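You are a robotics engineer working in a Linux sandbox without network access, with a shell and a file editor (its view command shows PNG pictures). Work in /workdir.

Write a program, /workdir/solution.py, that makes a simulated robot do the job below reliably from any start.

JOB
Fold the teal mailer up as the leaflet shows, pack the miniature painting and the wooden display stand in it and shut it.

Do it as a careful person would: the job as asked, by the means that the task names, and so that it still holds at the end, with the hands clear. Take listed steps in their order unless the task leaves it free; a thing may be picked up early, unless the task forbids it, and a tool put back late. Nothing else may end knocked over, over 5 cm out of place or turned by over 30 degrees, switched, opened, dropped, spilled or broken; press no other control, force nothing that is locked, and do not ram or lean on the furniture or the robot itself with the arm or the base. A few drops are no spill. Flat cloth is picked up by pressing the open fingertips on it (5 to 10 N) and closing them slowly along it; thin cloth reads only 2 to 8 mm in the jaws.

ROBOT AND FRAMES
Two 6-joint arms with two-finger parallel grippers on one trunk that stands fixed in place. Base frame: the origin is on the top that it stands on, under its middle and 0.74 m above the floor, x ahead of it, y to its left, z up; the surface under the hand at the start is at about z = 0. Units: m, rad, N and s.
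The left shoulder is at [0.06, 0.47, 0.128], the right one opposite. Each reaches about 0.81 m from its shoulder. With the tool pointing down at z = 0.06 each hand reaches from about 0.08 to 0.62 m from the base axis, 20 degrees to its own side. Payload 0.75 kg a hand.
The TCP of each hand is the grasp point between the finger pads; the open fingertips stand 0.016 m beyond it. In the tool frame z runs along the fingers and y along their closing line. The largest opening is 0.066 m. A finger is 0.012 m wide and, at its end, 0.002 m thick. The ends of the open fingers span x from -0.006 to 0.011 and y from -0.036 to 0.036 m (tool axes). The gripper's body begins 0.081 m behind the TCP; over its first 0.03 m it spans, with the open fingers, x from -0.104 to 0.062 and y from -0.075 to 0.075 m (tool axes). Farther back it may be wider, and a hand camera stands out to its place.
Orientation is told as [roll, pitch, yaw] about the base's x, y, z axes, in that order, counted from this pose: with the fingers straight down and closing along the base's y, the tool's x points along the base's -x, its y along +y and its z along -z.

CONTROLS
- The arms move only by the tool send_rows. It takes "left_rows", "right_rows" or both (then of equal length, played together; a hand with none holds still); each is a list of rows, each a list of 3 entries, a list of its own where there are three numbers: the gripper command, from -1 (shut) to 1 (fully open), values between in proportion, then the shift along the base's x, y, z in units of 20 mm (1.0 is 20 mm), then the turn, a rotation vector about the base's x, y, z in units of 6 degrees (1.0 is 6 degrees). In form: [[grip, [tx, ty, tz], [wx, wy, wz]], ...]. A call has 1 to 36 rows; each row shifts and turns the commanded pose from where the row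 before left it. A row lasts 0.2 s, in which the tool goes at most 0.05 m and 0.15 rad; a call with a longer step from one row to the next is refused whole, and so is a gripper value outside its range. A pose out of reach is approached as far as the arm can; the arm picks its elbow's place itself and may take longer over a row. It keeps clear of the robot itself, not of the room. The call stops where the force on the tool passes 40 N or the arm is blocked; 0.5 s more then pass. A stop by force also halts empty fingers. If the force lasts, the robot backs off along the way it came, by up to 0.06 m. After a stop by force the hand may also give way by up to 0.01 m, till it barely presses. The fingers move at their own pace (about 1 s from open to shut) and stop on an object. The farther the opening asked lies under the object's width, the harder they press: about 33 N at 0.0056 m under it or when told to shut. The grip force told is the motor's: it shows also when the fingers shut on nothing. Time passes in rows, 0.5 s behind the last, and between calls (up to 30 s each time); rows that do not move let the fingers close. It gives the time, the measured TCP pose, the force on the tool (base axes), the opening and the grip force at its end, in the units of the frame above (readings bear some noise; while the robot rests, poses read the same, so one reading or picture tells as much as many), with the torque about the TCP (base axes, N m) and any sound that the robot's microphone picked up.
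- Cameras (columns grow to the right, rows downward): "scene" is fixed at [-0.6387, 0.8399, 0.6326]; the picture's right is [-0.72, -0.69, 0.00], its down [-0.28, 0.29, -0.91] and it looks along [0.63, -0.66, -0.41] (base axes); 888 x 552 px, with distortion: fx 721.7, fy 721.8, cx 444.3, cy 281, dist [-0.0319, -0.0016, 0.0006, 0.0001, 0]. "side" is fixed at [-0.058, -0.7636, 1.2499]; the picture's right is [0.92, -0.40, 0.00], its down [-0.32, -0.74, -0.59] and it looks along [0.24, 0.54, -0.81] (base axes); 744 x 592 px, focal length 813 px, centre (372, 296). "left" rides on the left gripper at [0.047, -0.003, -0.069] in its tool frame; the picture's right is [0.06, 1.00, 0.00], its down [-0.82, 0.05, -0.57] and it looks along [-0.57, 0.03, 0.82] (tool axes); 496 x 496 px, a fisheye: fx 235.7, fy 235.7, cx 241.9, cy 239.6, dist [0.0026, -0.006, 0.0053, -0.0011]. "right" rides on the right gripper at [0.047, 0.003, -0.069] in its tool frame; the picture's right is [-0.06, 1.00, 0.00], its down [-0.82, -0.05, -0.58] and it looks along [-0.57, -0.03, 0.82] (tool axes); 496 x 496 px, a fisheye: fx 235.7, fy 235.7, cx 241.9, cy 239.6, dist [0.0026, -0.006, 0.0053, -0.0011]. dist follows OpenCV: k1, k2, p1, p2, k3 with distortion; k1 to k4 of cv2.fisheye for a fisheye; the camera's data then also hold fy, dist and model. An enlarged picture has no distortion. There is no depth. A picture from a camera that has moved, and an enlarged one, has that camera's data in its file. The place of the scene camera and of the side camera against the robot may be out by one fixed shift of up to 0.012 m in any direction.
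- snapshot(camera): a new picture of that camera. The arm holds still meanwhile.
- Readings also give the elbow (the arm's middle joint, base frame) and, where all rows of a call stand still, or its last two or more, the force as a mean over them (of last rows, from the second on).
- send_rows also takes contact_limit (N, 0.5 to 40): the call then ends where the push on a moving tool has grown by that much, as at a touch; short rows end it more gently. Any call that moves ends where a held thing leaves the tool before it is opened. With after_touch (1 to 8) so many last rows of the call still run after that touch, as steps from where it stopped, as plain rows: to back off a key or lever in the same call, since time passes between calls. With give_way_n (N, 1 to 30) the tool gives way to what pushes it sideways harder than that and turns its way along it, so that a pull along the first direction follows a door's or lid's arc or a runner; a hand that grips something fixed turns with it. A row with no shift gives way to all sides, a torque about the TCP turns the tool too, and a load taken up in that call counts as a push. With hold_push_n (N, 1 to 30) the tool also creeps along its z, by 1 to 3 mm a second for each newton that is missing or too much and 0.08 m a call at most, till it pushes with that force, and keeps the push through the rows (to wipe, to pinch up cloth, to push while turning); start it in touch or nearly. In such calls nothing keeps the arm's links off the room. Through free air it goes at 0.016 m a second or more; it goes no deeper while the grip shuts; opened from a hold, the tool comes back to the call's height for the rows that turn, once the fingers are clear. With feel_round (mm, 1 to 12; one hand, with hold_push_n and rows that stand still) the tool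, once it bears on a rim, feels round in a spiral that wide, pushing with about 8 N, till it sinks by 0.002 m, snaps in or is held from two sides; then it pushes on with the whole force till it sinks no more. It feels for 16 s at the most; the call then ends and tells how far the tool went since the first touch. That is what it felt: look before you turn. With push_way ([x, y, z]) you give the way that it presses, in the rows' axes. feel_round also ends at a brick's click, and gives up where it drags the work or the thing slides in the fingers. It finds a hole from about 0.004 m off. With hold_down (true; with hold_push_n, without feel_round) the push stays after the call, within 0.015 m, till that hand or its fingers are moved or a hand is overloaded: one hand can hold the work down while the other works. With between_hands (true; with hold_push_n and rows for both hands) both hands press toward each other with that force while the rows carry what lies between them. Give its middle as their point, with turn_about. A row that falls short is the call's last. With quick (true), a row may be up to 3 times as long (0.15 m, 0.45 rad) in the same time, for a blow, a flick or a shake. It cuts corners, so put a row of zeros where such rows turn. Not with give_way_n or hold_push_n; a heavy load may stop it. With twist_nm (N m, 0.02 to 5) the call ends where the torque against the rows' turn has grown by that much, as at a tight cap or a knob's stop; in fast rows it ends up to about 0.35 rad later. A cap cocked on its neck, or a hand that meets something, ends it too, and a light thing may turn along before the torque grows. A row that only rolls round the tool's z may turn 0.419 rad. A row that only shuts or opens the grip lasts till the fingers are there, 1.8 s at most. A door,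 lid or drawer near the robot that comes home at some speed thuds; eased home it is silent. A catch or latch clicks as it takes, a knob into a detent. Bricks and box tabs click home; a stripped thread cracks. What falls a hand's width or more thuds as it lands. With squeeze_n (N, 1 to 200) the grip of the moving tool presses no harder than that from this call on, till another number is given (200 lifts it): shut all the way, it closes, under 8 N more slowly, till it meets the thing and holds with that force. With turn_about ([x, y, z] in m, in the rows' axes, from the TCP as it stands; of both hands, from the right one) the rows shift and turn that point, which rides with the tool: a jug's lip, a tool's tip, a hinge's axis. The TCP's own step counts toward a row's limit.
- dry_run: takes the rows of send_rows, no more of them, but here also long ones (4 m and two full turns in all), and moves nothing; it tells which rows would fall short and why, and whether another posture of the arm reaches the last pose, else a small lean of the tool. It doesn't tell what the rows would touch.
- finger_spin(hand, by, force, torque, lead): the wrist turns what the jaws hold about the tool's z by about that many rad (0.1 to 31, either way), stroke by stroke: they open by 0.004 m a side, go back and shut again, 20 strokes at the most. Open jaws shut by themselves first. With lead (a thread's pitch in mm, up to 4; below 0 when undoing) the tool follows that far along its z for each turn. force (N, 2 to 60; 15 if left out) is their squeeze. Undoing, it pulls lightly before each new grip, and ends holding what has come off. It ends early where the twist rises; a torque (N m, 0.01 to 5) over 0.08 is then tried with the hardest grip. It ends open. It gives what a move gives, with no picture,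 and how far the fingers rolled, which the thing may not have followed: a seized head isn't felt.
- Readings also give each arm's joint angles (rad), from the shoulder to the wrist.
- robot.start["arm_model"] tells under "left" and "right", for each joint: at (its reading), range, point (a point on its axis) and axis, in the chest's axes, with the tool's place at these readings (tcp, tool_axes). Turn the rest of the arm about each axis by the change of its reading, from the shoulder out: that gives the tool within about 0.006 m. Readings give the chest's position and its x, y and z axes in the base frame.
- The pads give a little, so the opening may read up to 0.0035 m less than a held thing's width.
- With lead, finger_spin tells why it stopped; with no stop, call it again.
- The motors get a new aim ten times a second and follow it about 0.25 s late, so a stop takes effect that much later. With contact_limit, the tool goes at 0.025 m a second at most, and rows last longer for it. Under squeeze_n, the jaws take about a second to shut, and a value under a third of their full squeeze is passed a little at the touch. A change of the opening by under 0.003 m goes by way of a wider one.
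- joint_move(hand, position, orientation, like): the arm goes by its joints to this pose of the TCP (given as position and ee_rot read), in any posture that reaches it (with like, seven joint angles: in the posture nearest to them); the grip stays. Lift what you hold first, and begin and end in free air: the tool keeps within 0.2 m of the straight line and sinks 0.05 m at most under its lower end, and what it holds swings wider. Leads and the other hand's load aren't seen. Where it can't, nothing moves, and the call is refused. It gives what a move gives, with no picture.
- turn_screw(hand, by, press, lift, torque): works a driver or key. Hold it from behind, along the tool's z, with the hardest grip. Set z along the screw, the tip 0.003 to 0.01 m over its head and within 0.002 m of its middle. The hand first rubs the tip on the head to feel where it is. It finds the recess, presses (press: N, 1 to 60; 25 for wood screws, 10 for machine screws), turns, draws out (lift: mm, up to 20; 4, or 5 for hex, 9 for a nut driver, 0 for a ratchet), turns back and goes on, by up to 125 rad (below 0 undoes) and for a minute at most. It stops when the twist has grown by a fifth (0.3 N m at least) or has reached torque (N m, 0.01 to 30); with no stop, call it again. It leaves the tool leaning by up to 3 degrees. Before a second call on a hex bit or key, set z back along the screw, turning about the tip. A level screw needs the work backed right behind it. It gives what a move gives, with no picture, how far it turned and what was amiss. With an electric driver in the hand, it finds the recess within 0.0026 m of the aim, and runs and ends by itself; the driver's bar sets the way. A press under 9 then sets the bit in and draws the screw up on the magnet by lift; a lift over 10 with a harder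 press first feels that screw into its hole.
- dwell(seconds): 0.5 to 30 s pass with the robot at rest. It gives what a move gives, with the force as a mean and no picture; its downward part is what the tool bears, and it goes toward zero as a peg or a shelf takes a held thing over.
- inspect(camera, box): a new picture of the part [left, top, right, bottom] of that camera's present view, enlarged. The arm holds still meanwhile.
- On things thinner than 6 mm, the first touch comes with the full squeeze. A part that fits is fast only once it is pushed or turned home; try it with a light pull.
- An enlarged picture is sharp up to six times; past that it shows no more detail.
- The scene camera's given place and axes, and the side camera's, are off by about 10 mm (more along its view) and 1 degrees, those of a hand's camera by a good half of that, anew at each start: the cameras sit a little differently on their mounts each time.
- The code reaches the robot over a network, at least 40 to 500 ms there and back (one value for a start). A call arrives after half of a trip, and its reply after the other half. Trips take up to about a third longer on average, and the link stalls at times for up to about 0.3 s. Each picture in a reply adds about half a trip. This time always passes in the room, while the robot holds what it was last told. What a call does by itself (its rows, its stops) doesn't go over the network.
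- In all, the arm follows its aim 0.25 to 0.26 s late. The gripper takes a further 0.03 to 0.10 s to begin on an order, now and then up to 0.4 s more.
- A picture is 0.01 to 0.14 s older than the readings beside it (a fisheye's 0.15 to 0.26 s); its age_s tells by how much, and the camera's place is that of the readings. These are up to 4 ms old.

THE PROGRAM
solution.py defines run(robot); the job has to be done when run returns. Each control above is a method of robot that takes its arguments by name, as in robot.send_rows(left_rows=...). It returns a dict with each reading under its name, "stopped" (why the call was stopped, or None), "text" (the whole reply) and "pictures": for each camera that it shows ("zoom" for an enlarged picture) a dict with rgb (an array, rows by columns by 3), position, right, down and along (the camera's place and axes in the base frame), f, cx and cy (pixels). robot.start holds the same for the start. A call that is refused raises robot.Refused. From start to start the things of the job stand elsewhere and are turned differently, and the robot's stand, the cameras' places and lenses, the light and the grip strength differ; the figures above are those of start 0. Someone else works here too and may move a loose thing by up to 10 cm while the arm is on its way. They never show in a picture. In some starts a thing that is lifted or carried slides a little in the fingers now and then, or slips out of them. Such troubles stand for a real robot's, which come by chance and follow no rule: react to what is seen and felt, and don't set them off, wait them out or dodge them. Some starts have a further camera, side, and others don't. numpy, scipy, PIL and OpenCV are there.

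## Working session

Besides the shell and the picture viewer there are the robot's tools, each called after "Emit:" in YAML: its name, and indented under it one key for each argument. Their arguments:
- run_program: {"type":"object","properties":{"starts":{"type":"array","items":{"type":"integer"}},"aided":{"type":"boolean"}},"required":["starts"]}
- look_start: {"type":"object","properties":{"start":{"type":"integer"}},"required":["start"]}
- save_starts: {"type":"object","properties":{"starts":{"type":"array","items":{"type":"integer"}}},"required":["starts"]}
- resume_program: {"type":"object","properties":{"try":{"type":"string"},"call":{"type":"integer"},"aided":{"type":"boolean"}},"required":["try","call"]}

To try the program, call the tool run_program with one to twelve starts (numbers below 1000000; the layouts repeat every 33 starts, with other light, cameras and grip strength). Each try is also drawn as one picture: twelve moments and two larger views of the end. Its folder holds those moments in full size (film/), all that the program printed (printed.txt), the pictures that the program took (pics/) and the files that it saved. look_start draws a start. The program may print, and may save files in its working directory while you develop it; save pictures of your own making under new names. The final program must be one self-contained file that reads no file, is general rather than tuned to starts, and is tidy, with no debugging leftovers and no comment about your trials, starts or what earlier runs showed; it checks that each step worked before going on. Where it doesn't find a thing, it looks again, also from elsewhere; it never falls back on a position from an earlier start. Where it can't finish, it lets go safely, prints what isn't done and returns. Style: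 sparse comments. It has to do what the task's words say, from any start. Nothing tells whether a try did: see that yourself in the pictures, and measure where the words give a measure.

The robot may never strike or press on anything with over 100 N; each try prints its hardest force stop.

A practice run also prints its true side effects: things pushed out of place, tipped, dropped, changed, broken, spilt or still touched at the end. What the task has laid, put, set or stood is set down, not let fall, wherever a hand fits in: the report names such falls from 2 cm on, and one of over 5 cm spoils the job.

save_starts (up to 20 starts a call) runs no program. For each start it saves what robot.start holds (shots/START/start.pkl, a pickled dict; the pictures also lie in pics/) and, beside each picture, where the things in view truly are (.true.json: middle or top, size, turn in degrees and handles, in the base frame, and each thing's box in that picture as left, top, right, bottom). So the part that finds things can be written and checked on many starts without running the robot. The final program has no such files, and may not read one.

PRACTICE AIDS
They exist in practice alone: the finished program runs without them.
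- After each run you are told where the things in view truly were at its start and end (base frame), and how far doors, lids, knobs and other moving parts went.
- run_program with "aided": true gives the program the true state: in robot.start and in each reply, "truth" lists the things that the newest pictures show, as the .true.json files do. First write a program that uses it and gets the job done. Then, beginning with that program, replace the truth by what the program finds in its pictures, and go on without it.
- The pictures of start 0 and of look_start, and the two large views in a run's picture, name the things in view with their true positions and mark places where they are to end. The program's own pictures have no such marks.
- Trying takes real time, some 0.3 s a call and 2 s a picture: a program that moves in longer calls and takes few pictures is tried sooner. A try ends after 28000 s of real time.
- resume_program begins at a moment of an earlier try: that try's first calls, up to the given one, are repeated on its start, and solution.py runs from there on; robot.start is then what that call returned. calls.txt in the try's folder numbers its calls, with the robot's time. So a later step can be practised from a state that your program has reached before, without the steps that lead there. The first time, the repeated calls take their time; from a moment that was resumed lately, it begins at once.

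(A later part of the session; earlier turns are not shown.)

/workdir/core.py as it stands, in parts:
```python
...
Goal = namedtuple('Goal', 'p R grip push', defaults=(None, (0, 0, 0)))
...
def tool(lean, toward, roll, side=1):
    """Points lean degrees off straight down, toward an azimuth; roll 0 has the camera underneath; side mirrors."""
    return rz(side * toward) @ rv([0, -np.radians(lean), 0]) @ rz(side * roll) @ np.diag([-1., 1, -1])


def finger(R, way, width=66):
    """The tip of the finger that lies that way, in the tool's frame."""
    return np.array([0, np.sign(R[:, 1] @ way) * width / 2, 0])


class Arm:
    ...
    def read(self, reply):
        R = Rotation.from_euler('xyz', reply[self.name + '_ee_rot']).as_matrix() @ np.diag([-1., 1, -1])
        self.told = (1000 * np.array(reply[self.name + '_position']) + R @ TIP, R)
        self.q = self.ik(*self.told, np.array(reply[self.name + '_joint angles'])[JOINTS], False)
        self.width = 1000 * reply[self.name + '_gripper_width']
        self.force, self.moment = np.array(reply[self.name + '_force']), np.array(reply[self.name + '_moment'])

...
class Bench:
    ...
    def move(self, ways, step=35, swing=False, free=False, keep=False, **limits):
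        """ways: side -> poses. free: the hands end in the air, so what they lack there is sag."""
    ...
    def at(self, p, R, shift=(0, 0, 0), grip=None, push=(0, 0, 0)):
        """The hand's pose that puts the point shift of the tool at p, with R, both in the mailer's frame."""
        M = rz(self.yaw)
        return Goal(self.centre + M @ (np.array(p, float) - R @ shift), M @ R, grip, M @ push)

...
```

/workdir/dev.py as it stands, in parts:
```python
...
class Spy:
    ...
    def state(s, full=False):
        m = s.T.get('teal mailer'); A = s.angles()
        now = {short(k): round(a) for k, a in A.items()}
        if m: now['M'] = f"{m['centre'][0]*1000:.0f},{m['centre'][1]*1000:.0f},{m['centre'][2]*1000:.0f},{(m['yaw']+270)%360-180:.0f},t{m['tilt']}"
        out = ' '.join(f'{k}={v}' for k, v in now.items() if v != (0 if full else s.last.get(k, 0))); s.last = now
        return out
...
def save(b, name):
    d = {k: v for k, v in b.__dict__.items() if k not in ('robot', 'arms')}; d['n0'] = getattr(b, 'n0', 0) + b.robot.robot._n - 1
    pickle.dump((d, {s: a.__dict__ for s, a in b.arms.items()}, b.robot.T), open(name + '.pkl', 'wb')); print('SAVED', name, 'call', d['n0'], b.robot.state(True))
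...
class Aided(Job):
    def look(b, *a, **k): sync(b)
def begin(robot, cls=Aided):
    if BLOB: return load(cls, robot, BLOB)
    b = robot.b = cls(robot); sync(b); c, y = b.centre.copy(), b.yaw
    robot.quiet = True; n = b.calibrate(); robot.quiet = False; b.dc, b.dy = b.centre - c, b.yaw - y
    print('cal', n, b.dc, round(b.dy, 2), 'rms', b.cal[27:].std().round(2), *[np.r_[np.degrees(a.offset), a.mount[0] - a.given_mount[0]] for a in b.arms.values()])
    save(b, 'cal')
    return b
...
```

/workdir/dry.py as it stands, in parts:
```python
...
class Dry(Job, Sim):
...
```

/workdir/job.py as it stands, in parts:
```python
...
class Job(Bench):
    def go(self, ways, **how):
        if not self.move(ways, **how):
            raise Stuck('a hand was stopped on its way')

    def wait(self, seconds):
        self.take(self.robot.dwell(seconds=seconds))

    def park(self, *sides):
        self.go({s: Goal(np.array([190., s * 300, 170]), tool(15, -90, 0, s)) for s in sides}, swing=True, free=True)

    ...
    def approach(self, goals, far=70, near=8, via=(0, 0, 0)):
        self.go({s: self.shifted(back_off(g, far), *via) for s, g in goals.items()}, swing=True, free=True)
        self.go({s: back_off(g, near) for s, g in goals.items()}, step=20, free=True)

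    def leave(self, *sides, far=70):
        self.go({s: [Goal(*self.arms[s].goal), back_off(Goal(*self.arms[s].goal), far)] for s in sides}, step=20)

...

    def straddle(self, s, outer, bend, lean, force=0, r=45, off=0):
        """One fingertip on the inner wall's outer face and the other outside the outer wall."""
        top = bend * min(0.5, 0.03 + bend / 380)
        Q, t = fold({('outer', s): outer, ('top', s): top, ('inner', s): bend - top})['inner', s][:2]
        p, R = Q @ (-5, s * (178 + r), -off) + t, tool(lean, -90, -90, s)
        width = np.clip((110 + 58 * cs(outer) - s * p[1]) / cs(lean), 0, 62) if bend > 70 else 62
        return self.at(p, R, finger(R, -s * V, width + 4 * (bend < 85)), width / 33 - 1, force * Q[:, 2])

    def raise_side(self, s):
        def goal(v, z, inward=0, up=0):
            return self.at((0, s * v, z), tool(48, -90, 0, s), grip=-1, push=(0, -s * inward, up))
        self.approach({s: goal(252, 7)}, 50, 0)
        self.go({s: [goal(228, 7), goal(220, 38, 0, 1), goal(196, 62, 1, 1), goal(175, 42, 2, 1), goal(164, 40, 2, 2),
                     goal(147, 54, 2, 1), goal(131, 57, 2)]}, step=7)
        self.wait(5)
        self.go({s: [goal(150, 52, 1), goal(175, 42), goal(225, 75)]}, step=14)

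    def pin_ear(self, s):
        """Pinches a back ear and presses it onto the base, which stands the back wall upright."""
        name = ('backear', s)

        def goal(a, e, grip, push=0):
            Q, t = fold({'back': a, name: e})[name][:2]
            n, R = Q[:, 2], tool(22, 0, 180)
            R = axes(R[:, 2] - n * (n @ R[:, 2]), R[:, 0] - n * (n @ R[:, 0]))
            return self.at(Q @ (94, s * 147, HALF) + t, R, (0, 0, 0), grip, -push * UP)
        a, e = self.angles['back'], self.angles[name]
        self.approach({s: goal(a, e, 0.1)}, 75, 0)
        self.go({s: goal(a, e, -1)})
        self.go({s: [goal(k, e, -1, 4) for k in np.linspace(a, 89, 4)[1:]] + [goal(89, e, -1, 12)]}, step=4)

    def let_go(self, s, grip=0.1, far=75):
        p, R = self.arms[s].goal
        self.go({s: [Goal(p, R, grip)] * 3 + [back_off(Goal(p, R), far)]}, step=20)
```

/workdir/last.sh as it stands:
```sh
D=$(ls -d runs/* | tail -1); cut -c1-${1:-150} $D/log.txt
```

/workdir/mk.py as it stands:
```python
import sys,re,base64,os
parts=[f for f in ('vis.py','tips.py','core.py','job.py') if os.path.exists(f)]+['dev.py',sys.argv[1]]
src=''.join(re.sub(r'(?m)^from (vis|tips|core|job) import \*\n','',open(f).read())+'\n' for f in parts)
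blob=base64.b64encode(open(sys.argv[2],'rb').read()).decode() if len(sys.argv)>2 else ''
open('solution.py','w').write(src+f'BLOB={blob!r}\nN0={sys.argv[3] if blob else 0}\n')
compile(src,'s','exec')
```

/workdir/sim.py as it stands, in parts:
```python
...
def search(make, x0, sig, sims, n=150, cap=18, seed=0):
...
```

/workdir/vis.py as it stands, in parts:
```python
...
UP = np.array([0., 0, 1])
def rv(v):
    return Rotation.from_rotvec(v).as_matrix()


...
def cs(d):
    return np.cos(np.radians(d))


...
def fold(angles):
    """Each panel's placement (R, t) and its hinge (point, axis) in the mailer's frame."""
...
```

View /workdir/runs/044_start23/film.png

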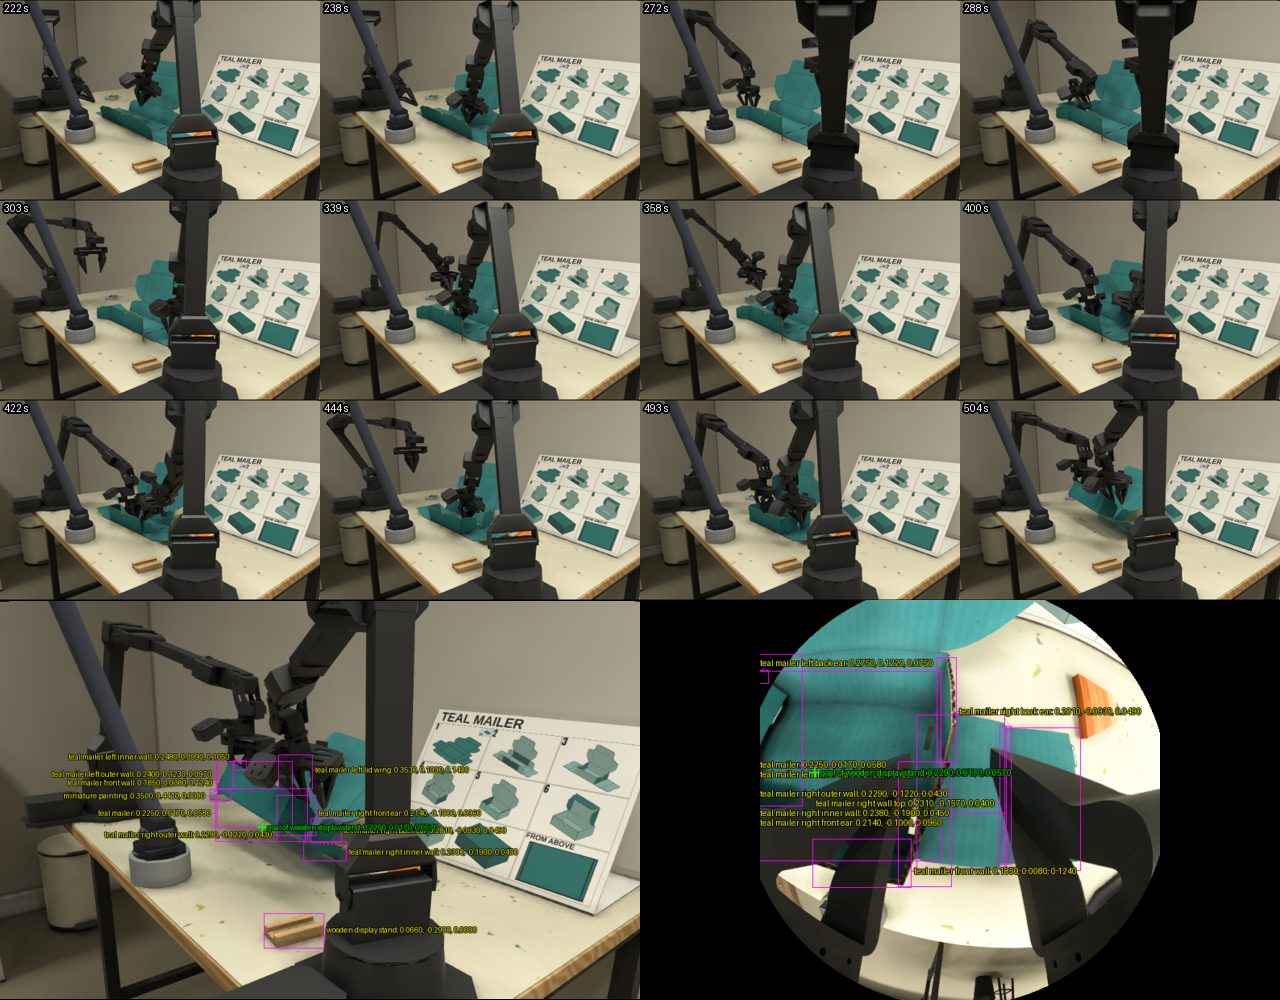

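```bash
cd /workdir && python3 - <<'E'
s=open('job.py').read()
a=s.index("    def straddle"); b=s.index("    def raise_side")
s=s[:a]+'''    def straddle(self, s, outer, top, inner, r, lean, force=0, gap=0, off=0):
        """One fingertip on the inner wall's outer face, r from its crease, and the other outside the outer wall."""
        Q, t = fold({('outer', s): outer, ('top', s): top, ('inner', s): inner})['inner', s][:2]
        p, R = Q @ (-10, s * (178 + r), -off) + t, rv([0, -0.25, 0]) @ tool(lean, -90, -90, s)
        width = np.clip((110 + gap + 58 * cs(outer) - s * p[1]) / cs(lean), 0, 62)
        return self.at(p, R, finger(R, -s * V, width + 4 * (top + inner < 85)), width / 33 - 1, force * Q[:, 2])

'''+s[b:]
open('job.py','w').write(s)
E
cat > t16.py <<'E'
def roll(b, s):
    g = lambda *a, **k: b.straddle(s, *a, **k)
    b.approach({s: g(40, 2, 22, 50, 15, 0, 60, 18)}, 10, 0, (0, 20 * s, 0))
    for way in ([g(42, 3, 23, 52, 15, 1, 60), g(60, 5, 29, 52, 15, 2, 60), g(78, 8, 36, 52, 18, 2, 60)], [g(87, 14, 52, 48, 20, 2, 10)],
                [g(88, 15, 55, 30, 20, 2, 5), g(88, 15, 55, 14, 20, 4, 4)], [g(89, 35, 53, 14, 20, 8, 3)], [g(90, 55, 51, 15, 20, 9, 2)], [g(90, 75, 50, 16, 18, 9)], [g(90, 92, 50, 18, 15, 9)],
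                [g(90, 95, 58, 28, 8, 6)], [g(90, 92, 70, 40, 3, 5)], [g(90, 90, 82, 48, 0, 4)], [g(90, 90, 90, 50, 0, 4)]):
        b.go({s: way}, step=5)
    save(b, 'rolled')
    last = b.arms[s].goal
    b.go({s: [Goal(*last, -1, -5 * UP)] * 3}); print(b.said[-500:])
    b.wait(2); b.let_go(-s)
    b.go({s: [g(90, 90, 90, 50, 0, 0, 3, 3), g(90, 85, 70, 48, 0, 0, 6, 3), g(90, 70, 50, 48, 5, 0, 10, 3), g(90, 50, 30, 48, 10, 0, 15, 6)]}, step=10); b.leave(s)
def main(robot):
    b = begin(robot); b.look(); print(robot.state(True)); s = 1
    b.pin_ear(-s); b.look(); roll(b, s)
E
sed -i 's/np.linspace(a, 89, 4)\[1:\]\] + \[goal(89, e, -1, 12)\]/np.linspace(a, 92, 4)[1:]] + [goal(92, e, -1, 12)]/' job.py
python3 mk.py t16.py runs/044_start23/raised.pkl 194
```

```text
(no output)
```

Emit:
resume_program:
  try: "044_start23"
  call: 194
  aided: true

```text
start 23: the program ran to its end; ended at 510 s after 22 calls; force stops 0; side effects: none; picture: runs/045_start23/film.png
truly, at the start (base frame, m): teal mailer middle [0.217, 0.042, 0.002], turned -84.0 degrees; miniature painting middle [0.35, 0.441, 0.008], turned 47.0 degrees; teal mailer inside top [0.221, 0.042, 0.003], turned -84.0 degrees; wooden display stand middle [0.066, -0.298, 0.008], turned -8.0 degrees; teal mailer right back ear middle [0.326, -0.083, 0.002], turned to 0.0 degrees (shut 90.0, open 0.0); teal mailer right lid wing middle [0.423, -0.059, 0.002], turned to 0.0 degrees (shut 90.0, open 0.0); teal mailer right outer wall middle [0.23, -0.098, 0.002], turned to 0.0 degrees (shut 90.0, open 0.0); teal mailer right wall top middle [0.233, -0.132, 0.002], turned to 0.0 degrees (shut 90.0, open 0.0); teal mailer back wall middle [0.314, 0.051, 0.002], turned to -0.0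 degrees (shut 90.0, open 0.0); teal mailer right inner wall middle [0.237, -0.166, 0.002], turned to 0.0 degrees (shut 90.0, open 0.0); orange colour block middle [0.338, -0.24, 0.008], turned -7.0 degrees; teal mailer lid middle [0.41, 0.06, 0.002], turned to -0.0 degrees (shut 90.0, open 0.0); teal mailer right front ear middle [0.133, -0.102, 0.002], turned to -0.0 degrees (shut 90.0, open 0.0); teal mailer left back ear middle [0.3, 0.185, 0.002], turned to 0.0 degrees (shut 90.0, open 0.0); teal mailer tuck flap middle [0.503, 0.069, 0.002], turned to -0.0 degrees (shut 90.0, open 0.0); teal mailer left outer wall middle [0.203, 0.181, 0.002], turned to 0.0 degrees (shut 90.0, open 0.0)
truly, at the end (base frame, m): teal mailer middle [0.228, -0.029, 0.002], turned -91.0 degrees; miniature painting middle [0.35, 0.441, 0.008], turned 47.0 degrees; teal mailer inside top [0.232, -0.029, 0.003], turned -91.0 degrees; wooden display stand middle [0.066, -0.298, 0.008], turned -8.0 degrees; teal mailer right back ear middle [0.277, -0.141, 0.041], turned to 77.3 degrees (shut 90.0, open 0.0); teal mailer left inner wall middle [0.231, 0.094, 0.073], turned to 76.3 degrees (shut 90.0, open 0.0); teal mailer right front ear middle [0.186, -0.139, 0.034], turned to 77.6 degrees (shut 90.0, open 0.0); teal mailer left wall top middle [0.231, 0.12, 0.054], turned to 21.0 degrees (shut 90.0, open 0.0); teal mailer right lid wing middle [0.35, -0.152, 0.117], turned to 0.0 degrees (shut 90.0, open 0.0); teal mailer right outer wall middle [0.225, -0.169, 0.002], turned to 0.5 degrees (shut 90.0, open 0.0); teal mailer left front ear middle [0.19, 0.081, 0.035], turned to 82.9 degrees (shut 90.0, open 0.0); teal mailer left lid wing middle [0.333, 0.066, 0.129], turned to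 89.8 degrees (shut 90.0, open 0.0); teal mailer lid middle [0.351, -0.031, 0.116], turned to -6.8 degrees (shut 90.0, open 0.0); teal mailer back wall middle [0.307, -0.03, 0.031], turned to 67.1 degrees (shut 90.0, open 0.0); teal mailer left outer wall middle [0.231, 0.099, 0.026], turned to 51.4 degrees (shut 90.0, open 0.0); teal mailer left back ear middle [0.282, 0.081, 0.041], turned to 78.3 degrees (shut 90.0, open 0.0)
truly, parts that move: teal mailer right back ear turns from 90 (shut) to 0 (open) degrees: 0 at the start, 0 to 79.4 on the way, 77.3 at the end; teal mailer right lid wing turns from 90 (shut) to 0 (open) degrees: 0 at the start, 0 to 0 on the way, 0 at the end; teal mailer right outer wall turns from 90 (shut) to 0 (open) degrees: 0 at the start, 0 to 2.4 on the way, 0.5 at the end; teal mailer right wall top turns from 90 (shut) to 0 (open) degrees: 0 at the start, -0.1 to 1 on the way, 1 at the end; teal mailer back wall turns from 90 (shut) to 0 (open) degrees: -0 at the start, -0 to 88 on the way, 67.1 at the end; teal mailer right inner wall turns from 90 (shut) to 0 (open) degrees: 0 at the start, 0 to 21.2 on the way, 21.2 at the end; teal mailer lid turns from 90 (shut) to 0 (open) degrees: -0 at the start, -6.8 to 0.4 on the way, -6.8 at the end; teal mailer right front ear turns from 90 (shut) to 0 (open) degrees: -0 at the start, -0 to 78 on the way, 77.6 at the end
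```

```bash
cd /workdir && sh last.sh 170
```

```text
F=81 B=65 lfe=79 lbe=78 lo=42 lt=1 li=23 lw=21 rfe=78 rbe=78 ri=20 M=242,5,2,3,t0
1 R[16 -123 113] e[1 2 0] F[2 4 1] w36  
2 R[41 -116 43] e[-1 -2 -1] F[-1 0 1] w36  
3 R[40 -116 42] e[-1 -2 -2] F[-1 -3 0] w2 rbe=77 M=244,4,2,2,t0 
4 R[26 -115 25] e[1 -1 -2] F[1 -1 9] w2 B=87 lo=40 rbe=79 M=244,4,2,3,t0 
5 L[-10 231 91] e[2 -1 1] F[0 0 -3] w14 B=88 M=244,5,2,3,t0 
6 L[-10 211 80] e[-1 1 -1] F[-1 3 0] w14 rbe=78 
7 L[-6 128 105] e[1 1 0] F[-2 8 2] w60 lfe=88 lbe=89 lo=82 lt=5 li=30 lw=121 rbe=79 ro=1 M=245,3,2,3,t0 
8 L[-6 97 84] e[1 0 0] F[-1 4 3] w59 lfe=90 lbe=90 lo=90 lt=14 li=49 lw=163 
9 L[-9 106 76] e[0 -3 3] F[1 -5 4] w21 lfe=89 lbe=89 lo=87 lt=12 li=61 
10 L[-9 104 65] e[0 1 -4] F[1 2 4] w24 lt=13 li=98 lw=92 
11 L[-9 101 56] e[0 1 -5] F[0 -2 5] w27 lo=86 lt=9 li=115 lw=90 
12 L[-9 101 50] e[0 2 -5] F[1 -3 2] w23 lfe=90 lbe=90 lo=89 li=131 rbe=78 M=244,4,2,3,t0 stopped in row 2 (left hand): the held thing left the tool; the commanded p
13 L[-8 103 50] e[2 3 1] F[-1 -1 5] w22 lo=90 li=135 M=245,5,2,2,t0 
14 L[-7 102 42] e[3 3 4] F[-1 1 4] w22 lt=17 li=134 
15 L[-6 100 34] e[4 1 7] F[-2 3 7] w23 F=84 lt=21 
16 L[-5 103 26] e[5 1 9] F[1 -2 1] w17 lt=44 li=124 stopped in row 2 (left hand): the held thing left the tool; the commanded p
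17 L[-5 105 23] e[5 0 9] F[-1 5 16] w10 lt=54 M=246,4,2,2,t0 
SAVED rolled call 211 F=84 B=88 lfe=90 lbe=90 lo=90 lt=54 li=124 lw=90 rfe=78 rbe=78 ro=1 ri=20 M=246,4,2,2,t0
18 L[-5 106 22] e[5 1 7] F[1 4 9] w8 F=85 lt=58 li=121 
n: [0.2694, -0.1162, 0.0354]
right_ee_rot: [0.04, 0.379, -2.911]
right_force: [0.7, 1.0, 1.0]
right_mean force: [0.42, 1.02, 0.68]
right_moment: [-0.07, -0.04, -0.01]
right_gripper_width: 0.0017
right_grasp_force: 32.8
right_joint angles: [1.196, 0.253, 0.0, 1.974, -0.482, 0.785, -1.848]
right_elbow: [0.1084, -0.3451, 0.4039]
left joints allow a turn about the tool's z of: [1.396, -4.538]
chest position: [0.0, 0.0001, 0.1281]
chest axes: [[1.0, 0.0, 0.0001], [0.0, 1.0, 0.0], [-0.0001, 0.0, 1.0]]
19 dwell lt=59 li=120
20 R[ 1 -116 106] e[5 2 8] F[1 1 -3] w36  
21 L[-7 87 85] e[1 -2 6] F[1 -5 0] w66 F=84 lfe=84 lbe=78 lo=57 lt=21 li=79 rbe=77 ro=2 rt=1 ri=21 M=235,-20,24,4,t15 
22 L[-25 99 150] e[1 -3 4] F[0 0 -3] w62 B=67 Lid=-7 lfe=83 lo=51 li=76 ro=0 M=228,-29,2,-1,t0 
```

```bash
cd /workdir && cat > d5.py <<'E'
from dry import *
def Pf(s,u0,z0,bl,pu,pl,pt,pr):
    A={'back':86,'front':85,('wing',1):95,('outer',1):90,('top',1):60,('inner',1):120,('inner',-1):21}
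    for q in (1,-1): A['frontear',q]=A['backear',q]=90 if q>0 else 78
    L=s.at((u0,105,min(z0,45)),rv([0,-np.radians(bl),0])@tool(0,-90,-90))
    R=s.at((pu,103,72),tool(pl,pt,pr))
    T={k:('tip','fin') for k in (('outer',1),('top',1),('inner',1),('frontear',1),('backear',1))}
    return [({1:(L,10),-1:(R,0)},A,{1:T,-1:{k:('tip',) for k in T}})]
S=[Dry(243,0,0)]
for r in (0,90,-90,180):
  search(Pf,[-5,35,0,-50,58,70,r],[6,8,5,6,6,15,20],S,200)
E
time python3 d5.py
```

```text
[  3.  44.   3. -65.  75.  57.  42.] -1413
-10 L fish (wing, 1)@0 | -1 R tip+1 front@0 | 7 R wrist pole@0 | 11 L dummy other@0 | 13 L fish lid@0 | 16 R rail other@0 | 21 R fin+1 (frontear, 1)@0
[  3.  42.   3. -60.  77.  56.   8.] -1397
-10 L fish (wing, 1)@0 | 0 R tip+1 front@0 | 8 R wrist pole@0 | 10 L dummy other@0 | 14 L fish lid@0 | 15 R fin-1 other@0 | 18 R fin+1 (frontear, 1)@0
[ -1.  37.   1. -76.  75.  58. -77.] -1193
-10 L fish (wing, 1)@0 | 4 R tip-1 front@0 | 9 R fish pole@0 | 12 L dummy other@0 | 15 L fish lid@0 | 17 R rail other@0 | 18 R rail table@0
[-23.  46. -12. -63.  66.  55. 214.] -1825
-10 L fish (wing, 1)@0 | -1 R dummy front@0 | 4 L dummy other@0 | 6 R dummy table@0 | 6 R fish other@0 | 8 R rail pole@0 | 14 L fish lid@0
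real	0m39.492s
user	0m37.808s
sys	0m0.339s
```

```bash
cd /workdir && cat > t18.py <<'E'
def main(robot):
    b = begin(robot); b.look(); print(robot.state(True)); a = b.arms[1]
    def say():
        x = [l for l in b.said.split('\n') if not re.match(r'(left|right|chest|time)', l)]
        if x: print('  SAID', x)
    def g(z, w, push=0, lean=0, u=-3, bl=8, v=105):
        return b.at((u, v, z), rv([0, -np.radians(bl), 0]) @ tool(lean, -90, -90), grip=w / 33 - 1, push=-push * UP)
    b.go({1: [g(22, 0)] * 2}); b.let_go(-1); b.park(-1); save(b, 'pinch')
    b.go({1: [g(22, 14)] * 3 + [g(8, 14)]}, step=4); b.go({1: [g(8, 0)] * 4}); say()
    for sq in (12, 20):
        b.go({1: [g(8, 14)] * 3 + [g(42, 14)]}, step=6); b.go({1: [g(42, 0)] * 4}, squeeze_n=sq)
        b.move({1: [g(40, 0, 15), g(25, 0, 22)]}, step=3); say()
    b.go({1: [g(25, 16)] * 3 + [g(54, 16)]}, step=6, squeeze_n=200); b.go({1: [g(54, 0)] * 4})
    for lean in (-8, -16): b.move({1: g(54, 0, 8, lean)}); say()
    b.go({1: [g(54, 0, 0), g(54, 14), g(54, 14), g(40, 12, 0, 0, 3, 0)]}, step=5)
    R = tool(68, 60, 15)
    def r(z, f=0): return b.at((-54, 103, z), R, grip=-1, push=-f * UP)
    b.approach({-1: r(82)}, 50, 0)
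    for f in (0, 8, 16, 22, 28): b.move({-1: r(71 - f / 8, f)}, step=3); say()
    b.go({-1: r(85)}, step=4); b.leave(-1)
    b.go({1: [g(40, 40, 0, 0, 3, 0, 93)] * 3})
E
python3 mk.py t18.py runs/045_start23/rolled.pkl 211
```

```text
(no output)
```

Emit:
resume_program:
  try: "045_start23"
  call: 211
  aided: true

```text
start 23: the program ran to its end; ended at 554 s after 28 calls; force stops 0; side effects: mailer left dust is still touched; mailer left side is still touched; mailer left inner is still touched; picture: runs/046_start23/film.png
truly, at the start (base frame, m): teal mailer middle [0.217, 0.042, 0.002], turned -84.0 degrees; miniature painting middle [0.35, 0.441, 0.008], turned 47.0 degrees; teal mailer inside top [0.221, 0.042, 0.003], turned -84.0 degrees; wooden display stand middle [0.066, -0.298, 0.008], turned -8.0 degrees; teal mailer right back ear middle [0.326, -0.083, 0.002], turned to 0.0 degrees (shut 90.0, open 0.0); teal mailer right lid wing middle [0.423, -0.059, 0.002], turned to 0.0 degrees (shut 90.0, open 0.0); teal mailer right outer wall middle [0.23, -0.098, 0.002], turned to 0.0 degrees (shut 90.0, open 0.0); teal mailer right wall top middle [0.233, -0.132, 0.002], turned to 0.0 degrees (shut 90.0, open 0.0); teal mailer back wall middle [0.314, 0.051, 0.002], turned to -0.0 degrees (shut 90.0, open 0.0); teal mailer right inner wall middle [0.237, -0.166, 0.002], turned to 0.0 degrees (shut 90.0, open 0.0); orange colour block middle [0.338, -0.24, 0.008], turned -7.0 degrees; teal mailer lid middle [0.41, 0.06, 0.002], turned to -0.0 degrees (shut 90.0, open 0.0); teal mailer right front ear middle [0.133, -0.102, 0.002], turned to -0.0 degrees (shut 90.0, open 0.0); teal mailer left back ear middle [0.3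, 0.185, 0.002], turned to 0.0 degrees (shut 90.0, open 0.0); teal mailer tuck flap middle [0.503, 0.069, 0.002], turned to -0.0 degrees (shut 90.0, open 0.0); teal mailer left outer wall middle [0.203, 0.181, 0.002], turned to 0.0 degrees (shut 90.0, open 0.0)
truly, at the end (base frame, m): teal mailer middle [0.265, 0.006, 0.004], turned -88.0 degrees; miniature painting middle [0.35, 0.441, 0.008], turned 47.0 degrees; teal mailer inside top [0.269, 0.006, 0.005], turned -88.0 degrees; wooden display stand middle [0.066, -0.298, 0.008], turned -8.0 degrees; teal mailer left inner wall middle [0.263, 0.09, 0.053], turned to 95.5 degrees (shut 90.0, open 0.0); teal mailer left wall top middle [0.262, 0.115, 0.071], turned to 38.7 degrees (shut 90.0, open 0.0); teal mailer left front ear middle [0.222, 0.109, 0.039], turned to 89.0 degrees (shut 90.0, open 0.0); teal mailer left outer wall middle [0.262, 0.116, 0.036], turned to 86.2 degrees (shut 90.0, open 0.0); teal mailer left back ear middle [0.302, 0.112, 0.038], turned to 88.9 degrees (shut 90.0, open 0.0); teal mailer front wall middle [0.196, 0.003, 0.036], turned to 83.9 degrees (shut 90.0, open 0.0); teal mailer left lid wing middle [0.332, 0.104, 0.137], turned to 89.4 degrees (shut 90.0, open 0.0); teal mailer back wall middle [0.336, 0.008, 0.034], turned to 82.6 degrees (shut 90.0, open 0.0); teal mailer lid middle [0.358, 0.007, 0.128], turned to -7.2 degrees (shut 90.0, open 0.0); teal mailer right front ear middle [0.229, -0.108, 0.036], turned to 77.3 degrees (shut 90.0, open 0.0); teal mailer right back ear middle [0.311, -0.105, 0.036], turned to 77.1 degrees (shut 90.0, open 0.0); teal mailer right outer wall middle [0.27, -0.134, 0.003], turned to 0.8 degrees (shut 90.0, open 0.0)
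truly, parts that move: teal mailer right back ear turns from 90 (shut) to 0 (open) degrees: 0 at the start, 0 to 79.4 on the way, 77.1 at the end; teal mailer right lid wing turns from 90 (shut) to 0 (open) degrees: 0 at the start, 0 to 0 on the way, 0 at the end; teal mailer right outer wall turns from 90 (shut) to 0 (open) degrees: 0 at the start, 0 to 5.6 on the way, 0.8 at the end; teal mailer right wall top turns from 90 (shut) to 0 (open) degrees: 0 at the start, -0.4 to 0 on the way, -0.4 at the end; teal mailer back wall turns from 90 (shut) to 0 (open) degrees: -0 at the start, -0 to 89.3 on the way, 82.6 at the end; teal mailer right inner wall turns from 90 (shut) to 0 (open) degrees: 0 at the start, 0 to 20.3 on the way, 19.8 at the end; teal mailer lid turns from 90 (shut) to 0 (open) degrees: -0 at the start, -7.6 to 0.4 on the way, -7.2 at the end; teal mailer right front ear turns from 90 (shut) to 0 (open) degrees: -0 at the start, -0 to 78 on the way, 77.3 at the end
```

```bash
cd /workdir && sh last.sh 200
```

```text
F=85 B=88 lfe=90 lbe=90 lo=90 lt=54 li=124 lw=90 rfe=77 rbe=78 ri=20 M=246,5,2,2,t0
1 L[-11 106 21] e[-8 1 -1] F[0 0 0] w8 rfe=78 M=245,5,2,2,t0 stopped in row 1 (left hand): the held thing left the tool; the commanded p
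2 L[-3 105 25] e[0 0 3] F[-3 8 -1] w8 lt=58 li=122 ro=1 M=251,5,4,0,t1 
3 R[-1 -116 105] e[4 4 8] F[1 1 -3] w37 lt=59 li=120 M=255,3,7,2,t0 
4 R[-62 -301 179] e[5 3 9] F[2 3 1] w37 B=89 Lid=-8 lt=60 M=255,2,8,2,t1 
SAVED pinch call 215 F=85 B=89 Lid=-8 lfe=90 lbe=90 lo=90 lt=60 li=120 lw=90 rfe=78 rbe=78 ro=1 ri=20 M=255,2,8,2,t1
5 L[-1 101 15] e[2 -4 7] F[0 1 4] w15 B=86 Lid=-7 lt=50 li=123 M=256,3,2,2,t0 
6 L[0 103 14] e[3 -2 6] F[1 -1 6] w8 B=87 lt=58 li=121 M=257,1,4,2,t2 
7 L[-1 102 47] e[2 -3 5] F[0 0 0] w15 B=85 lt=51 li=122 rbe=77 M=254,5,26,3,t18 
8 L[-1 102 47] e[2 -3 5] F[1 0 1] w8 lt=58 li=121 M=253,1,30,2,t19 
9 L[-7 112 16] e[-4 7 -9] F[-2 1 11] w8 lt=60 li=120 M=250,11,2,1,t0 
10 L[-1 102 46] e[2 -3 4] F[1 -1 -3] w14 B=84 lt=53 li=121 rfe=77 M=254,5,27,2,t18 
11 L[-1 102 47] e[2 -3 5] F[-1 -1 0] w8 lt=59 M=255,2,32,3,t18 
12 L[-7 111 14] e[-4 6 -11] F[-1 -1 4] w8 lt=60 li=120 M=251,10,2,1,t0 
13 L[-1 103 59] e[2 -2 5] F[-1 0 -4] w16 lt=52 M=255,7,33,2,t18 
14 L[-1 103 60] e[2 -2 6] F[0 -1 -1] w8 lt=58 li=121 M=256,2,41,2,t17 
15 L[-3 104 55] e[0 -1 1] F[-2 5 2] w8 lt=59 li=120 M=255,5,28,3,t17 
16 L[-5 98 60] e[-2 -7 6] F[-3 6 8] w9 lt=60 li=119 M=256,0,30,4,t16 
17 L[5 102 46] e[2 -3 6] F[0 2 0] w12 F=84 lt=54 li=121 M=257,3,24,1,t19 
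18 R[-63 -302 176] e[14 -365 75] F[1 1 -1] w33 lt=55 M=257,2,24,1,t19 stopped in row 2 (left hand): the held thing left the tool; the commanded p
19 R[-79 62 104] e[-2 -1 4] F[0 -3 1] w0 li=120 M=258,6,22,1,t18 
20 R[-51 103 83] e[3 0 1] F[-1 -4 2] w0 M=259,6,22,1,t18 
21 R[-53 105 71] e[1 2 0] F[1 0 1] w0  
22 R[-55 99 56] e[-1 -4 -14] F[-1 1 2] w0 M=260,6,21,2,t16 
23 R[-56 94 39] e[-2 -9 -30] F[-1 1 2] w0 lt=56 li=121 ro=3 M=268,7,17,4,t9 
24 R[-58 89 25] e[-4 -14 -43] F[0 1 2] w0 M=274,9,15,7,t5 
25 R[-62 87 17] e[-8 -16 -50] F[-1 3 7] w0 ro=6 M=276,9,15,7,t6 
26 R[-56 95 51] e[-2 -8 -34] F[0 0 1] w0 li=120 M=266,7,15,3,t5 stopped in row 5 (left hand): the held thing left the tool; the commanded p
27 R[-89 42 83] e[-1 2 3] F[1 5 -2] w0 ro=3 
28 L[3 93 45] e[0 0 5] F[-2 4 -1] w40 B=83 lfe=89 lbe=89 lo=86 lt=39 li=96 lw=89 ro=1 M=265,6,4,2,t1 
```

```bash
cd /workdir && sed -i 's/rv(\[0, -0.25, 0\]) @ tool(lean, -90, -90, s)/rv([0, -0.05, 0]) @ tool(lean, -90, -90, s)/; s/p, R = Q @ (-10, s \* (178 + r), -off)/p, R = Q @ (-1, s * (178 + r), -off)/' job.py && cat > t18.py <<'E'
def main(robot):
    b = begin(robot); b.look(); print(robot.state(True)); s = 1; robot.quiet = True
    def say():
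        x = [l for l in b.said.split('\n') if not re.match(r'(left|right|chest|time)', l)]
        if x: print('  SAID', x)
    b.pin_ear(-s); b.look()
    g = lambda *a, **k: b.straddle(s, *a, **k)
    b.approach({s: g(40, 2, 22, 50, 15, 0, 60, 18)}, 10, 0, (0, 20 * s, 0))
    b.go({s: [g(42, 3, 23, 52, 15, 1, 60), g(60, 5, 29, 52, 15, 2, 60), g(78, 8, 36, 52, 18, 2, 60), g(87, 14, 52, 48, 20, 2, 10), g(89, 15, 80, 40, 12, 3, 3)]}, step=5); robot.quiet = False
    b.go({s: [g(90, 15, 110, 34, 4, 4, 1), g(90, 20, 130, 30, 0, 5), g(90, 45, 124, 28, 0, 8)]}, step=4)
    last = b.at((-1, 105, 40), rv([0, -0.05, 0]) @ tool(0, -90, -90), grip=-1, push=-5 * UP)
    b.go({s: [last] * 4}); say()
    b.let_go(-1); b.park(-1); b.look(); save(b, 'pinch')
    R = tool(74, 58, 10)
    def r(z, f=0): return b.at((-55, 103, z), R, grip=-1, push=-f * UP)
    b.approach({-1: r(84)}, 50, 0)
    for f in (0, 6, 12, 18, 24): b.move({-1: r(75 - f / 6, f)}, step=3); say()
    b.go({-1: r(85)}, step=4); b.leave(-1)
    b.go({s: [last._replace(grip=-0.1)] * 4})
E
python3 mk.py t18.py runs/044_start23/raised.pkl 194
```

```text
(no output)
```

Emit:
resume_program:
  try: "044_start23"
  call: 194
  aided: true

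```text
start 23: the program ran to its end; ended at 513 s after 21 calls; force stops 0; side effects: mailer left dust is still touched; mailer left inner is still touched; picture: runs/047_start23/film.png
truly, at the start (base frame, m): teal mailer middle [0.217, 0.042, 0.002], turned -84.0 degrees; miniature painting middle [0.35, 0.441, 0.008], turned 47.0 degrees; teal mailer inside top [0.221, 0.042, 0.003], turned -84.0 degrees; wooden display stand middle [0.066, -0.298, 0.008], turned -8.0 degrees; teal mailer right back ear middle [0.326, -0.083, 0.002], turned to 0.0 degrees (shut 90.0, open 0.0); teal mailer right lid wing middle [0.423, -0.059, 0.002], turned to 0.0 degrees (shut 90.0, open 0.0); teal mailer right outer wall middle [0.23, -0.098, 0.002], turned to 0.0 degrees (shut 90.0, open 0.0); teal mailer right wall top middle [0.233, -0.132, 0.002], turned to 0.0 degrees (shut 90.0, open 0.0); teal mailer back wall middle [0.314, 0.051, 0.002], turned to -0.0 degrees (shut 90.0, open 0.0); teal mailer right inner wall middle [0.237, -0.166, 0.002], turned to 0.0 degrees (shut 90.0, open 0.0); orange colour block middle [0.338, -0.24, 0.008], turned -7.0 degrees; teal mailer lid middle [0.41, 0.06, 0.002], turned to -0.0 degrees (shut 90.0, open 0.0); teal mailer right front ear middle [0.133, -0.102, 0.002], turned to -0.0 degrees (shut 90.0, open 0.0); teal mailer left back ear middle [0.3, 0.185, 0.002], turned to 0.0 degrees (shut 90.0, open 0.0); teal mailer tuck flap middle [0.503, 0.069, 0.002], turned to -0.0 degrees (shut 90.0, open 0.0); teal mailer left outer wall middle [0.203, 0.181, 0.002], turned to 0.0 degrees (shut 90.0, open 0.0)
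truly, at the end (base frame, m): teal mailer middle [0.248, 0.009, 0.002], turned -86.0 degrees; miniature painting middle [0.35, 0.441, 0.008], turned 47.0 degrees; wooden display stand middle [0.066, -0.298, 0.008], turned -8.0 degrees; teal mailer left wall top middle [0.241, 0.117, 0.067], turned to 45.5 degrees (shut 90.0, open 0.0); teal mailer left inner wall middle [0.242, 0.097, 0.044], turned to 100.3 degrees (shut 90.0, open 0.0); teal mailer left outer wall middle [0.241, 0.119, 0.033], turned to 87.7 degrees (shut 90.0, open 0.0); teal mailer left front ear middle [0.201, 0.112, 0.035], turned to 89.2 degrees (shut 90.0, open 0.0); teal mailer left back ear middle [0.281, 0.117, 0.035], turned to 89.2 degrees (shut 90.0, open 0.0); teal mailer front wall middle [0.178, 0.004, 0.033], turned to 83.2 degrees (shut 90.0, open 0.0); teal mailer left lid wing middle [0.31, 0.11, 0.134], turned to 91.7 degrees (shut 90.0, open 0.0); teal mailer back wall middle [0.318, 0.014, 0.033], turned to 83.3 degrees (shut 90.0, open 0.0); teal mailer lid middle [0.338, 0.015, 0.127], turned to -8.0 degrees (shut 90.0, open 0.0); teal mailer right front ear middle [0.215, -0.105, 0.035], turned to 77.4 degrees (shut 90.0, open 0.0); teal mailer right back ear middle [0.296, -0.099, 0.035], turned to 77.6 degrees (shut 90.0, open 0.0); teal mailer tuck flap middle [0.362, 0.017, 0.217], turned to 0.2 degrees (shut 90.0, open 0.0); teal mailer right lid wing middle [0.327, -0.095, 0.134], turned to 57.6 degrees (shut 90.0, open 0.0)
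truly, parts that move: teal mailer right back ear turns from 90 (shut) to 0 (open) degrees: 0 at the start, 0 to 79.1 on the way, 77.6 at the end; teal mailer right lid wing turns from 90 (shut) to 0 (open) degrees: 0 at the start, 0 to 57.7 on the way, 57.6 at the end; teal mailer right outer wall turns from 90 (shut) to 0 (open) degrees: 0 at the start, 0 to 0.8 on the way, 0.7 at the end; teal mailer right wall top turns from 90 (shut) to 0 (open) degrees: 0 at the start, 0 to 0 on the way, -0 at the end; teal mailer back wall turns from 90 (shut) to 0 (open) degrees: -0 at the start, -0 to 90.3 on the way, 83.3 at the end; teal mailer right inner wall turns from 90 (shut) to 0 (open) degrees: 0 at the start, 0 to 20.3 on the way, 20.3 at the end; teal mailer lid turns from 90 (shut) to 0 (open) degrees: -0 at the start, -8.6 to 0.4 on the way, -8 at the end; teal mailer right front ear turns from 90 (shut) to 0 (open) degrees: -0 at the start, -0 to 78 on the way, 77.4 at the end
```

```bash
cd /workdir && sh last.sh 200
```

```text
F=81 B=65 lfe=79 lbe=78 lo=42 lt=1 li=23 lw=21 rfe=78 rbe=78 ri=20 M=242,5,2,3,t0
8 L[1 103 47] e[2 0 5] F[1 -6 6] w16 B=89 lfe=90 lbe=90 lo=90 lt=30 li=127 lw=91 ro=1 M=245,5,2,2,t0 
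9 L[1 106 46] e[2 1 6] F[0 1 10] w10 lt=48 li=124 lw=88 rfe=77 
10 R[-6 -117 96] e[-1 1 -1] F[1 1 -2] w36 F=82 lt=55 li=123 
11 R[-69 -302 171] e[1 0 1] F[2 1 0] w36 F=83 B=90 Lid=-9 lt=58 li=121 lw=87 M=245,4,2,2,t0 
SAVED pinch call 205 F=83 B=90 Lid=-9 lfe=90 lbe=90 lo=90 lt=58 li=121 lw=87 rfe=77 rbe=78 ro=1 ri=20 M=245,4,2,2,t0
12 R[-83 63 95] e[-2 1 -3] F[-1 -4 1] w0 Lid=-8 lt=60 li=120 lw=88 M=250,5,2,4,t0 
13 R[-53 101 84] e[2 -2 0] F[-1 -5 2] w0  
14 R[-53 103 74] e[2 0 -1] F[1 -3 1] w0  
15 R[-53 103 72] e[2 0 -2] F[1 2 6] w0  
16 R[-53 103 72] e[2 0 -1] F[0 0 13] w0  
17 R[-53 103 72] e[2 0 0] F[0 1 19] w0  
18 R[-53 103 72] e[2 0 1] F[2 6 24] w0 li=119 
19 R[-54 104 85] e[1 1 0] F[1 -1 -3] w0 lt=61 
20 R[-92 48 105] e[-1 2 1] F[1 4 -2] w0 rw=58 
21 L[-2 106 44] e[2 1 4] F[0 -2 0] w30 B=83 lfe=89 lbe=89 lo=88 lt=46 li=100 lw=92 M=248,9,2,4,t0 
```

```bash
cd /workdir && cat > t18.py <<'E'
def main(robot):
    b = begin(robot); b.look(); print(robot.state(True)); s = 1
    def say():
        x = [l for l in b.said.split('\n') if not re.match(r'(left|right|chest|time)', l)]
        if x: print('  SAID', x)
    last = b.at((-1, 105, 42), rv([0, -0.05, 0]) @ tool(0, -90, -90), grip=-1, push=-2 * UP)
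    R = tool(74, 58, 10)
    def r(z, f=0): return b.at((-57, 103, z), R, grip=-1, push=-f * UP)
    b.approach({-1: r(84)}, 50, 0)
    b.go({-1: r(74, 4)}, step=3)
    b.go({s: [last._replace(grip=13 / 33 - 1)] * 4})
    for f in (8, 14, 20, 25, 30):
        b.move({-1: r(75 - f / 6, f)}, step=3); say()
    b.go({s: [last] * 4}, squeeze_n=6); say()
    b.go({-1: r(85)}, step=4); b.leave(-1)
    b.go({s: [last._replace(grip=-0.1)] * 4}, squeeze_n=200)
E
python3 mk.py t18.py runs/047_start23/pinch.pkl 205
```

```text
(no output)
```

Emit:
resume_program:
  try: "047_start23"
  call: 205
  aided: true

```text
start 23: the program ran to its end; ended at 517 s after 13 calls; force stops 0; side effects: mailer left dust is still touched; mailer left inner is still touched; picture: runs/048_start23/film.png
truly, at the start (base frame, m): teal mailer middle [0.217, 0.042, 0.002], turned -84.0 degrees; miniature painting middle [0.35, 0.441, 0.008], turned 47.0 degrees; teal mailer inside top [0.221, 0.042, 0.003], turned -84.0 degrees; wooden display stand middle [0.066, -0.298, 0.008], turned -8.0 degrees; teal mailer right back ear middle [0.326, -0.083, 0.002], turned to 0.0 degrees (shut 90.0, open 0.0); teal mailer right lid wing middle [0.423, -0.059, 0.002], turned to 0.0 degrees (shut 90.0, open 0.0); teal mailer right outer wall middle [0.23, -0.098, 0.002], turned to 0.0 degrees (shut 90.0, open 0.0); teal mailer right wall top middle [0.233, -0.132, 0.002], turned to 0.0 degrees (shut 90.0, open 0.0); teal mailer back wall middle [0.314, 0.051, 0.002], turned to -0.0 degrees (shut 90.0, open 0.0); teal mailer right inner wall middle [0.237, -0.166, 0.002], turned to 0.0 degrees (shut 90.0, open 0.0); orange colour block middle [0.338, -0.24, 0.008], turned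 -7.0 degrees; teal mailer lid middle [0.41, 0.06, 0.002], turned to -0.0 degrees (shut 90.0, open 0.0); teal mailer right front ear middle [0.133, -0.102, 0.002], turned to -0.0 degrees (shut 90.0, open 0.0); teal mailer left back ear middle [0.3, 0.185, 0.002], turned to 0.0 degrees (shut 90.0, open 0.0); teal mailer tuck flap middle [0.503, 0.069, 0.002], turned to -0.0 degrees (shut 90.0, open 0.0); teal mailer left outer wall middle [0.203, 0.181, 0.002], turned to 0.0 degrees (shut 90.0, open 0.0)
truly, at the end (base frame, m): teal mailer middle [0.247, 0.004, 0.002], turned -88.0 degrees; miniature painting middle [0.35, 0.441, 0.008], turned 47.0 degrees; wooden display stand middle [0.066, -0.298, 0.008], turned -8.0 degrees; teal mailer left wall top middle [0.242, 0.112, 0.067], turned to 52.7 degrees (shut 90.0, open 0.0); teal mailer left inner wall middle [0.243, 0.091, 0.044], turned to 92.8 degrees (shut 90.0, open 0.0); teal mailer left outer wall middle [0.242, 0.113, 0.033], turned to 87.5 degrees (shut 90.0, open 0.0); teal mailer left front ear middle [0.202, 0.107, 0.035], turned to 89.2 degrees (shut 90.0, open 0.0); teal mailer left back ear middle [0.283, 0.111, 0.035], turned to 89.2 degrees (shut 90.0, open 0.0); teal mailer front wall middle [0.177, 0.001, 0.033], turned to 83.8 degrees (shut 90.0, open 0.0); teal mailer left lid wing middle [0.311, 0.104, 0.134], turned to 89.3 degrees (shut 90.0, open 0.0); teal mailer back wall middle [0.317, 0.007, 0.033], turned to 83.2 degrees (shut 90.0, open 0.0); teal mailer lid middle [0.337, 0.008, 0.127], turned to -8.2 degrees (shut 90.0, open 0.0); teal mailer right front ear middle [0.211, -0.109, 0.035], turned to 77.4 degrees (shut 90.0, open 0.0); teal mailer tuck flap middle [0.361, 0.009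, 0.217], turned to 0.2 degrees (shut 90.0, open 0.0); teal mailer right back ear middle [0.293, -0.106, 0.035], turned to 77.5 degrees (shut 90.0, open 0.0); teal mailer right lid wing middle [0.323, -0.102, 0.134], turned to 60.5 degrees (shut 90.0, open 0.0)
truly, parts that move: teal mailer right back ear turns from 90 (shut) to 0 (open) degrees: 0 at the start, 0 to 79.1 on the way, 77.5 at the end; teal mailer right lid wing turns from 90 (shut) to 0 (open) degrees: 0 at the start, 0 to 60.5 on the way, 60.5 at the end; teal mailer right outer wall turns from 90 (shut) to 0 (open) degrees: 0 at the start, 0 to 0.8 on the way, 0.7 at the end; teal mailer right wall top turns from 90 (shut) to 0 (open) degrees: 0 at the start, 0 to 0 on the way, -0 at the end; teal mailer back wall turns from 90 (shut) to 0 (open) degrees: -0 at the start, -0 to 90.3 on the way, 83.2 at the end; teal mailer right inner wall turns from 90 (shut) to 0 (open) degrees: 0 at the start, 0 to 20.3 on the way, 20.3 at the end; teal mailer lid turns from 90 (shut) to 0 (open) degrees: -0 at the start, -8.9 to 0.4 on the way, -8.2 at the end; teal mailer right front ear turns from 90 (shut) to 0 (open) degrees: -0 at the start, -0 to 78 on the way, 77.4 at the end
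```

```bash
cd /workdir && sh last.sh 200
```

```text
F=83 B=90 Lid=-9 lfe=90 lbe=90 lo=90 lt=58 li=121 lw=87 rfe=77 rbe=78 ro=1 ri=20 M=245,4,2,2,t0
1 R[-86 63 96] e[-3 1 -2] F[-1 -3 2] w0 lt=60 li=120 lw=88 M=250,6,2,4,t0 
2 R[-54 101 83] e[3 -2 -1] F[-1 -3 2] w0  
3 R[-56 103 72] e[1 0 -2] F[-1 0 2] w0  
4 L[-1 104 48] e[0 -1 6] F[-1 3 -1] w13 B=86 Lid=-8 lt=55 li=114 lw=90 M=249,4,2,4,t0 
5 R[-57 103 72] e[0 0 -2] F[0 -1 8] w0 li=113 
6 R[-56 103 72] e[1 0 -1] F[0 0 15] w0 B=83 lt=57 li=111 lw=89 
7 R[-56 103 72] e[1 0 0] F[0 0 21] w0 lt=62 li=107 
8 R[-56 103 71] e[1 0 0] F[0 0 25] w0 lt=66 li=103 lw=90 
9 R[-56 102 71] e[1 -1 1] F[1 1 30] w0 F=84 lt=72 li=98 lw=89 M=249,4,2,3,t0 
10 L[0 104 48] e[1 -1 6] F[0 2 0] w12 B=84 lt=74 li=97 M=248,4,2,3,t0 
11 R[-57 103 87] e[0 0 2] F[1 1 -3] w0 B=83 lt=67 li=112 lw=87 M=247,2,2,3,t0 
12 R[-94 48 107] e[-1 2 2] F[1 5 -3] w0 lt=66 li=113 
13 L[0 103 48] e[1 -2 6] F[-1 1 1] w30 lfe=89 lbe=89 lo=88 lt=53 li=93 lw=89 M=247,4,2,2,t0 
```

```bash
cd /workdir && sed -i 's/\[goal(92, e, -1, 12)\]/[goal(92, e, -1, 20)]/' job.py && cat > t18.py <<'E'
def main(robot):
    b = begin(robot); b.look(); print(robot.state(True)); s = 1; robot.quiet = True
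    def say():
        x = [l for l in b.said.split('\n') if not re.match(r'(left|right|chest|time)', l)]
        if x: print('  SAID', x)
    b.pin_ear(-s); b.look()
    g = lambda *a, **k: b.straddle(s, *a, **k)
    b.approach({s: g(40, 2, 22, 50, 15, 0, 60, 18)}, 10, 0, (0, 20 * s, 0))
    b.go({s: [g(42, 3, 23, 52, 15, 1, 60), g(60, 5, 29, 52, 15, 2, 60), g(78, 6, 30, 48, 18, 2, 60)]}, step=5); robot.quiet = False
    b.look(); save(b, 'up')
    for way in ([g(89, 8, 34, 35, 20, 2, 10)], [g(90, 8, 36, 18, 20, 2, 6), g(90, 10, 38, 7, 20, 4, 5)], [g(91, 20, 42, 6, 20, 12, 4)], [g(91, 35, 42, 6, 20, 16, 4)], [g(91, 50, 42, 7, 20, 16, 3)], [g(90, 70, 42, 9, 20, 13, 2)],
                [g(90, 80, 45, 20, 15, 8, 1)], [g(90, 92, 50, 35, 8, 5)], [g(90, 95, 65, 45, 3, 4)], [g(90, 92, 80, 48, 0, 4)], [g(90, 90, 90, 48, 0, 4)]):
        b.go({s: way}, step=3); say()
    last = b.arms[s].goal
    b.go({s: [Goal(*last, -1, -3 * UP)] * 3}, squeeze_n=12); say()
    b.go({s: [Goal(*last, -0.1)] * 4}, squeeze_n=200); say()
E
python3 mk.py t18.py runs/044_start23/raised.pkl 194
```

```text
(no output)
```

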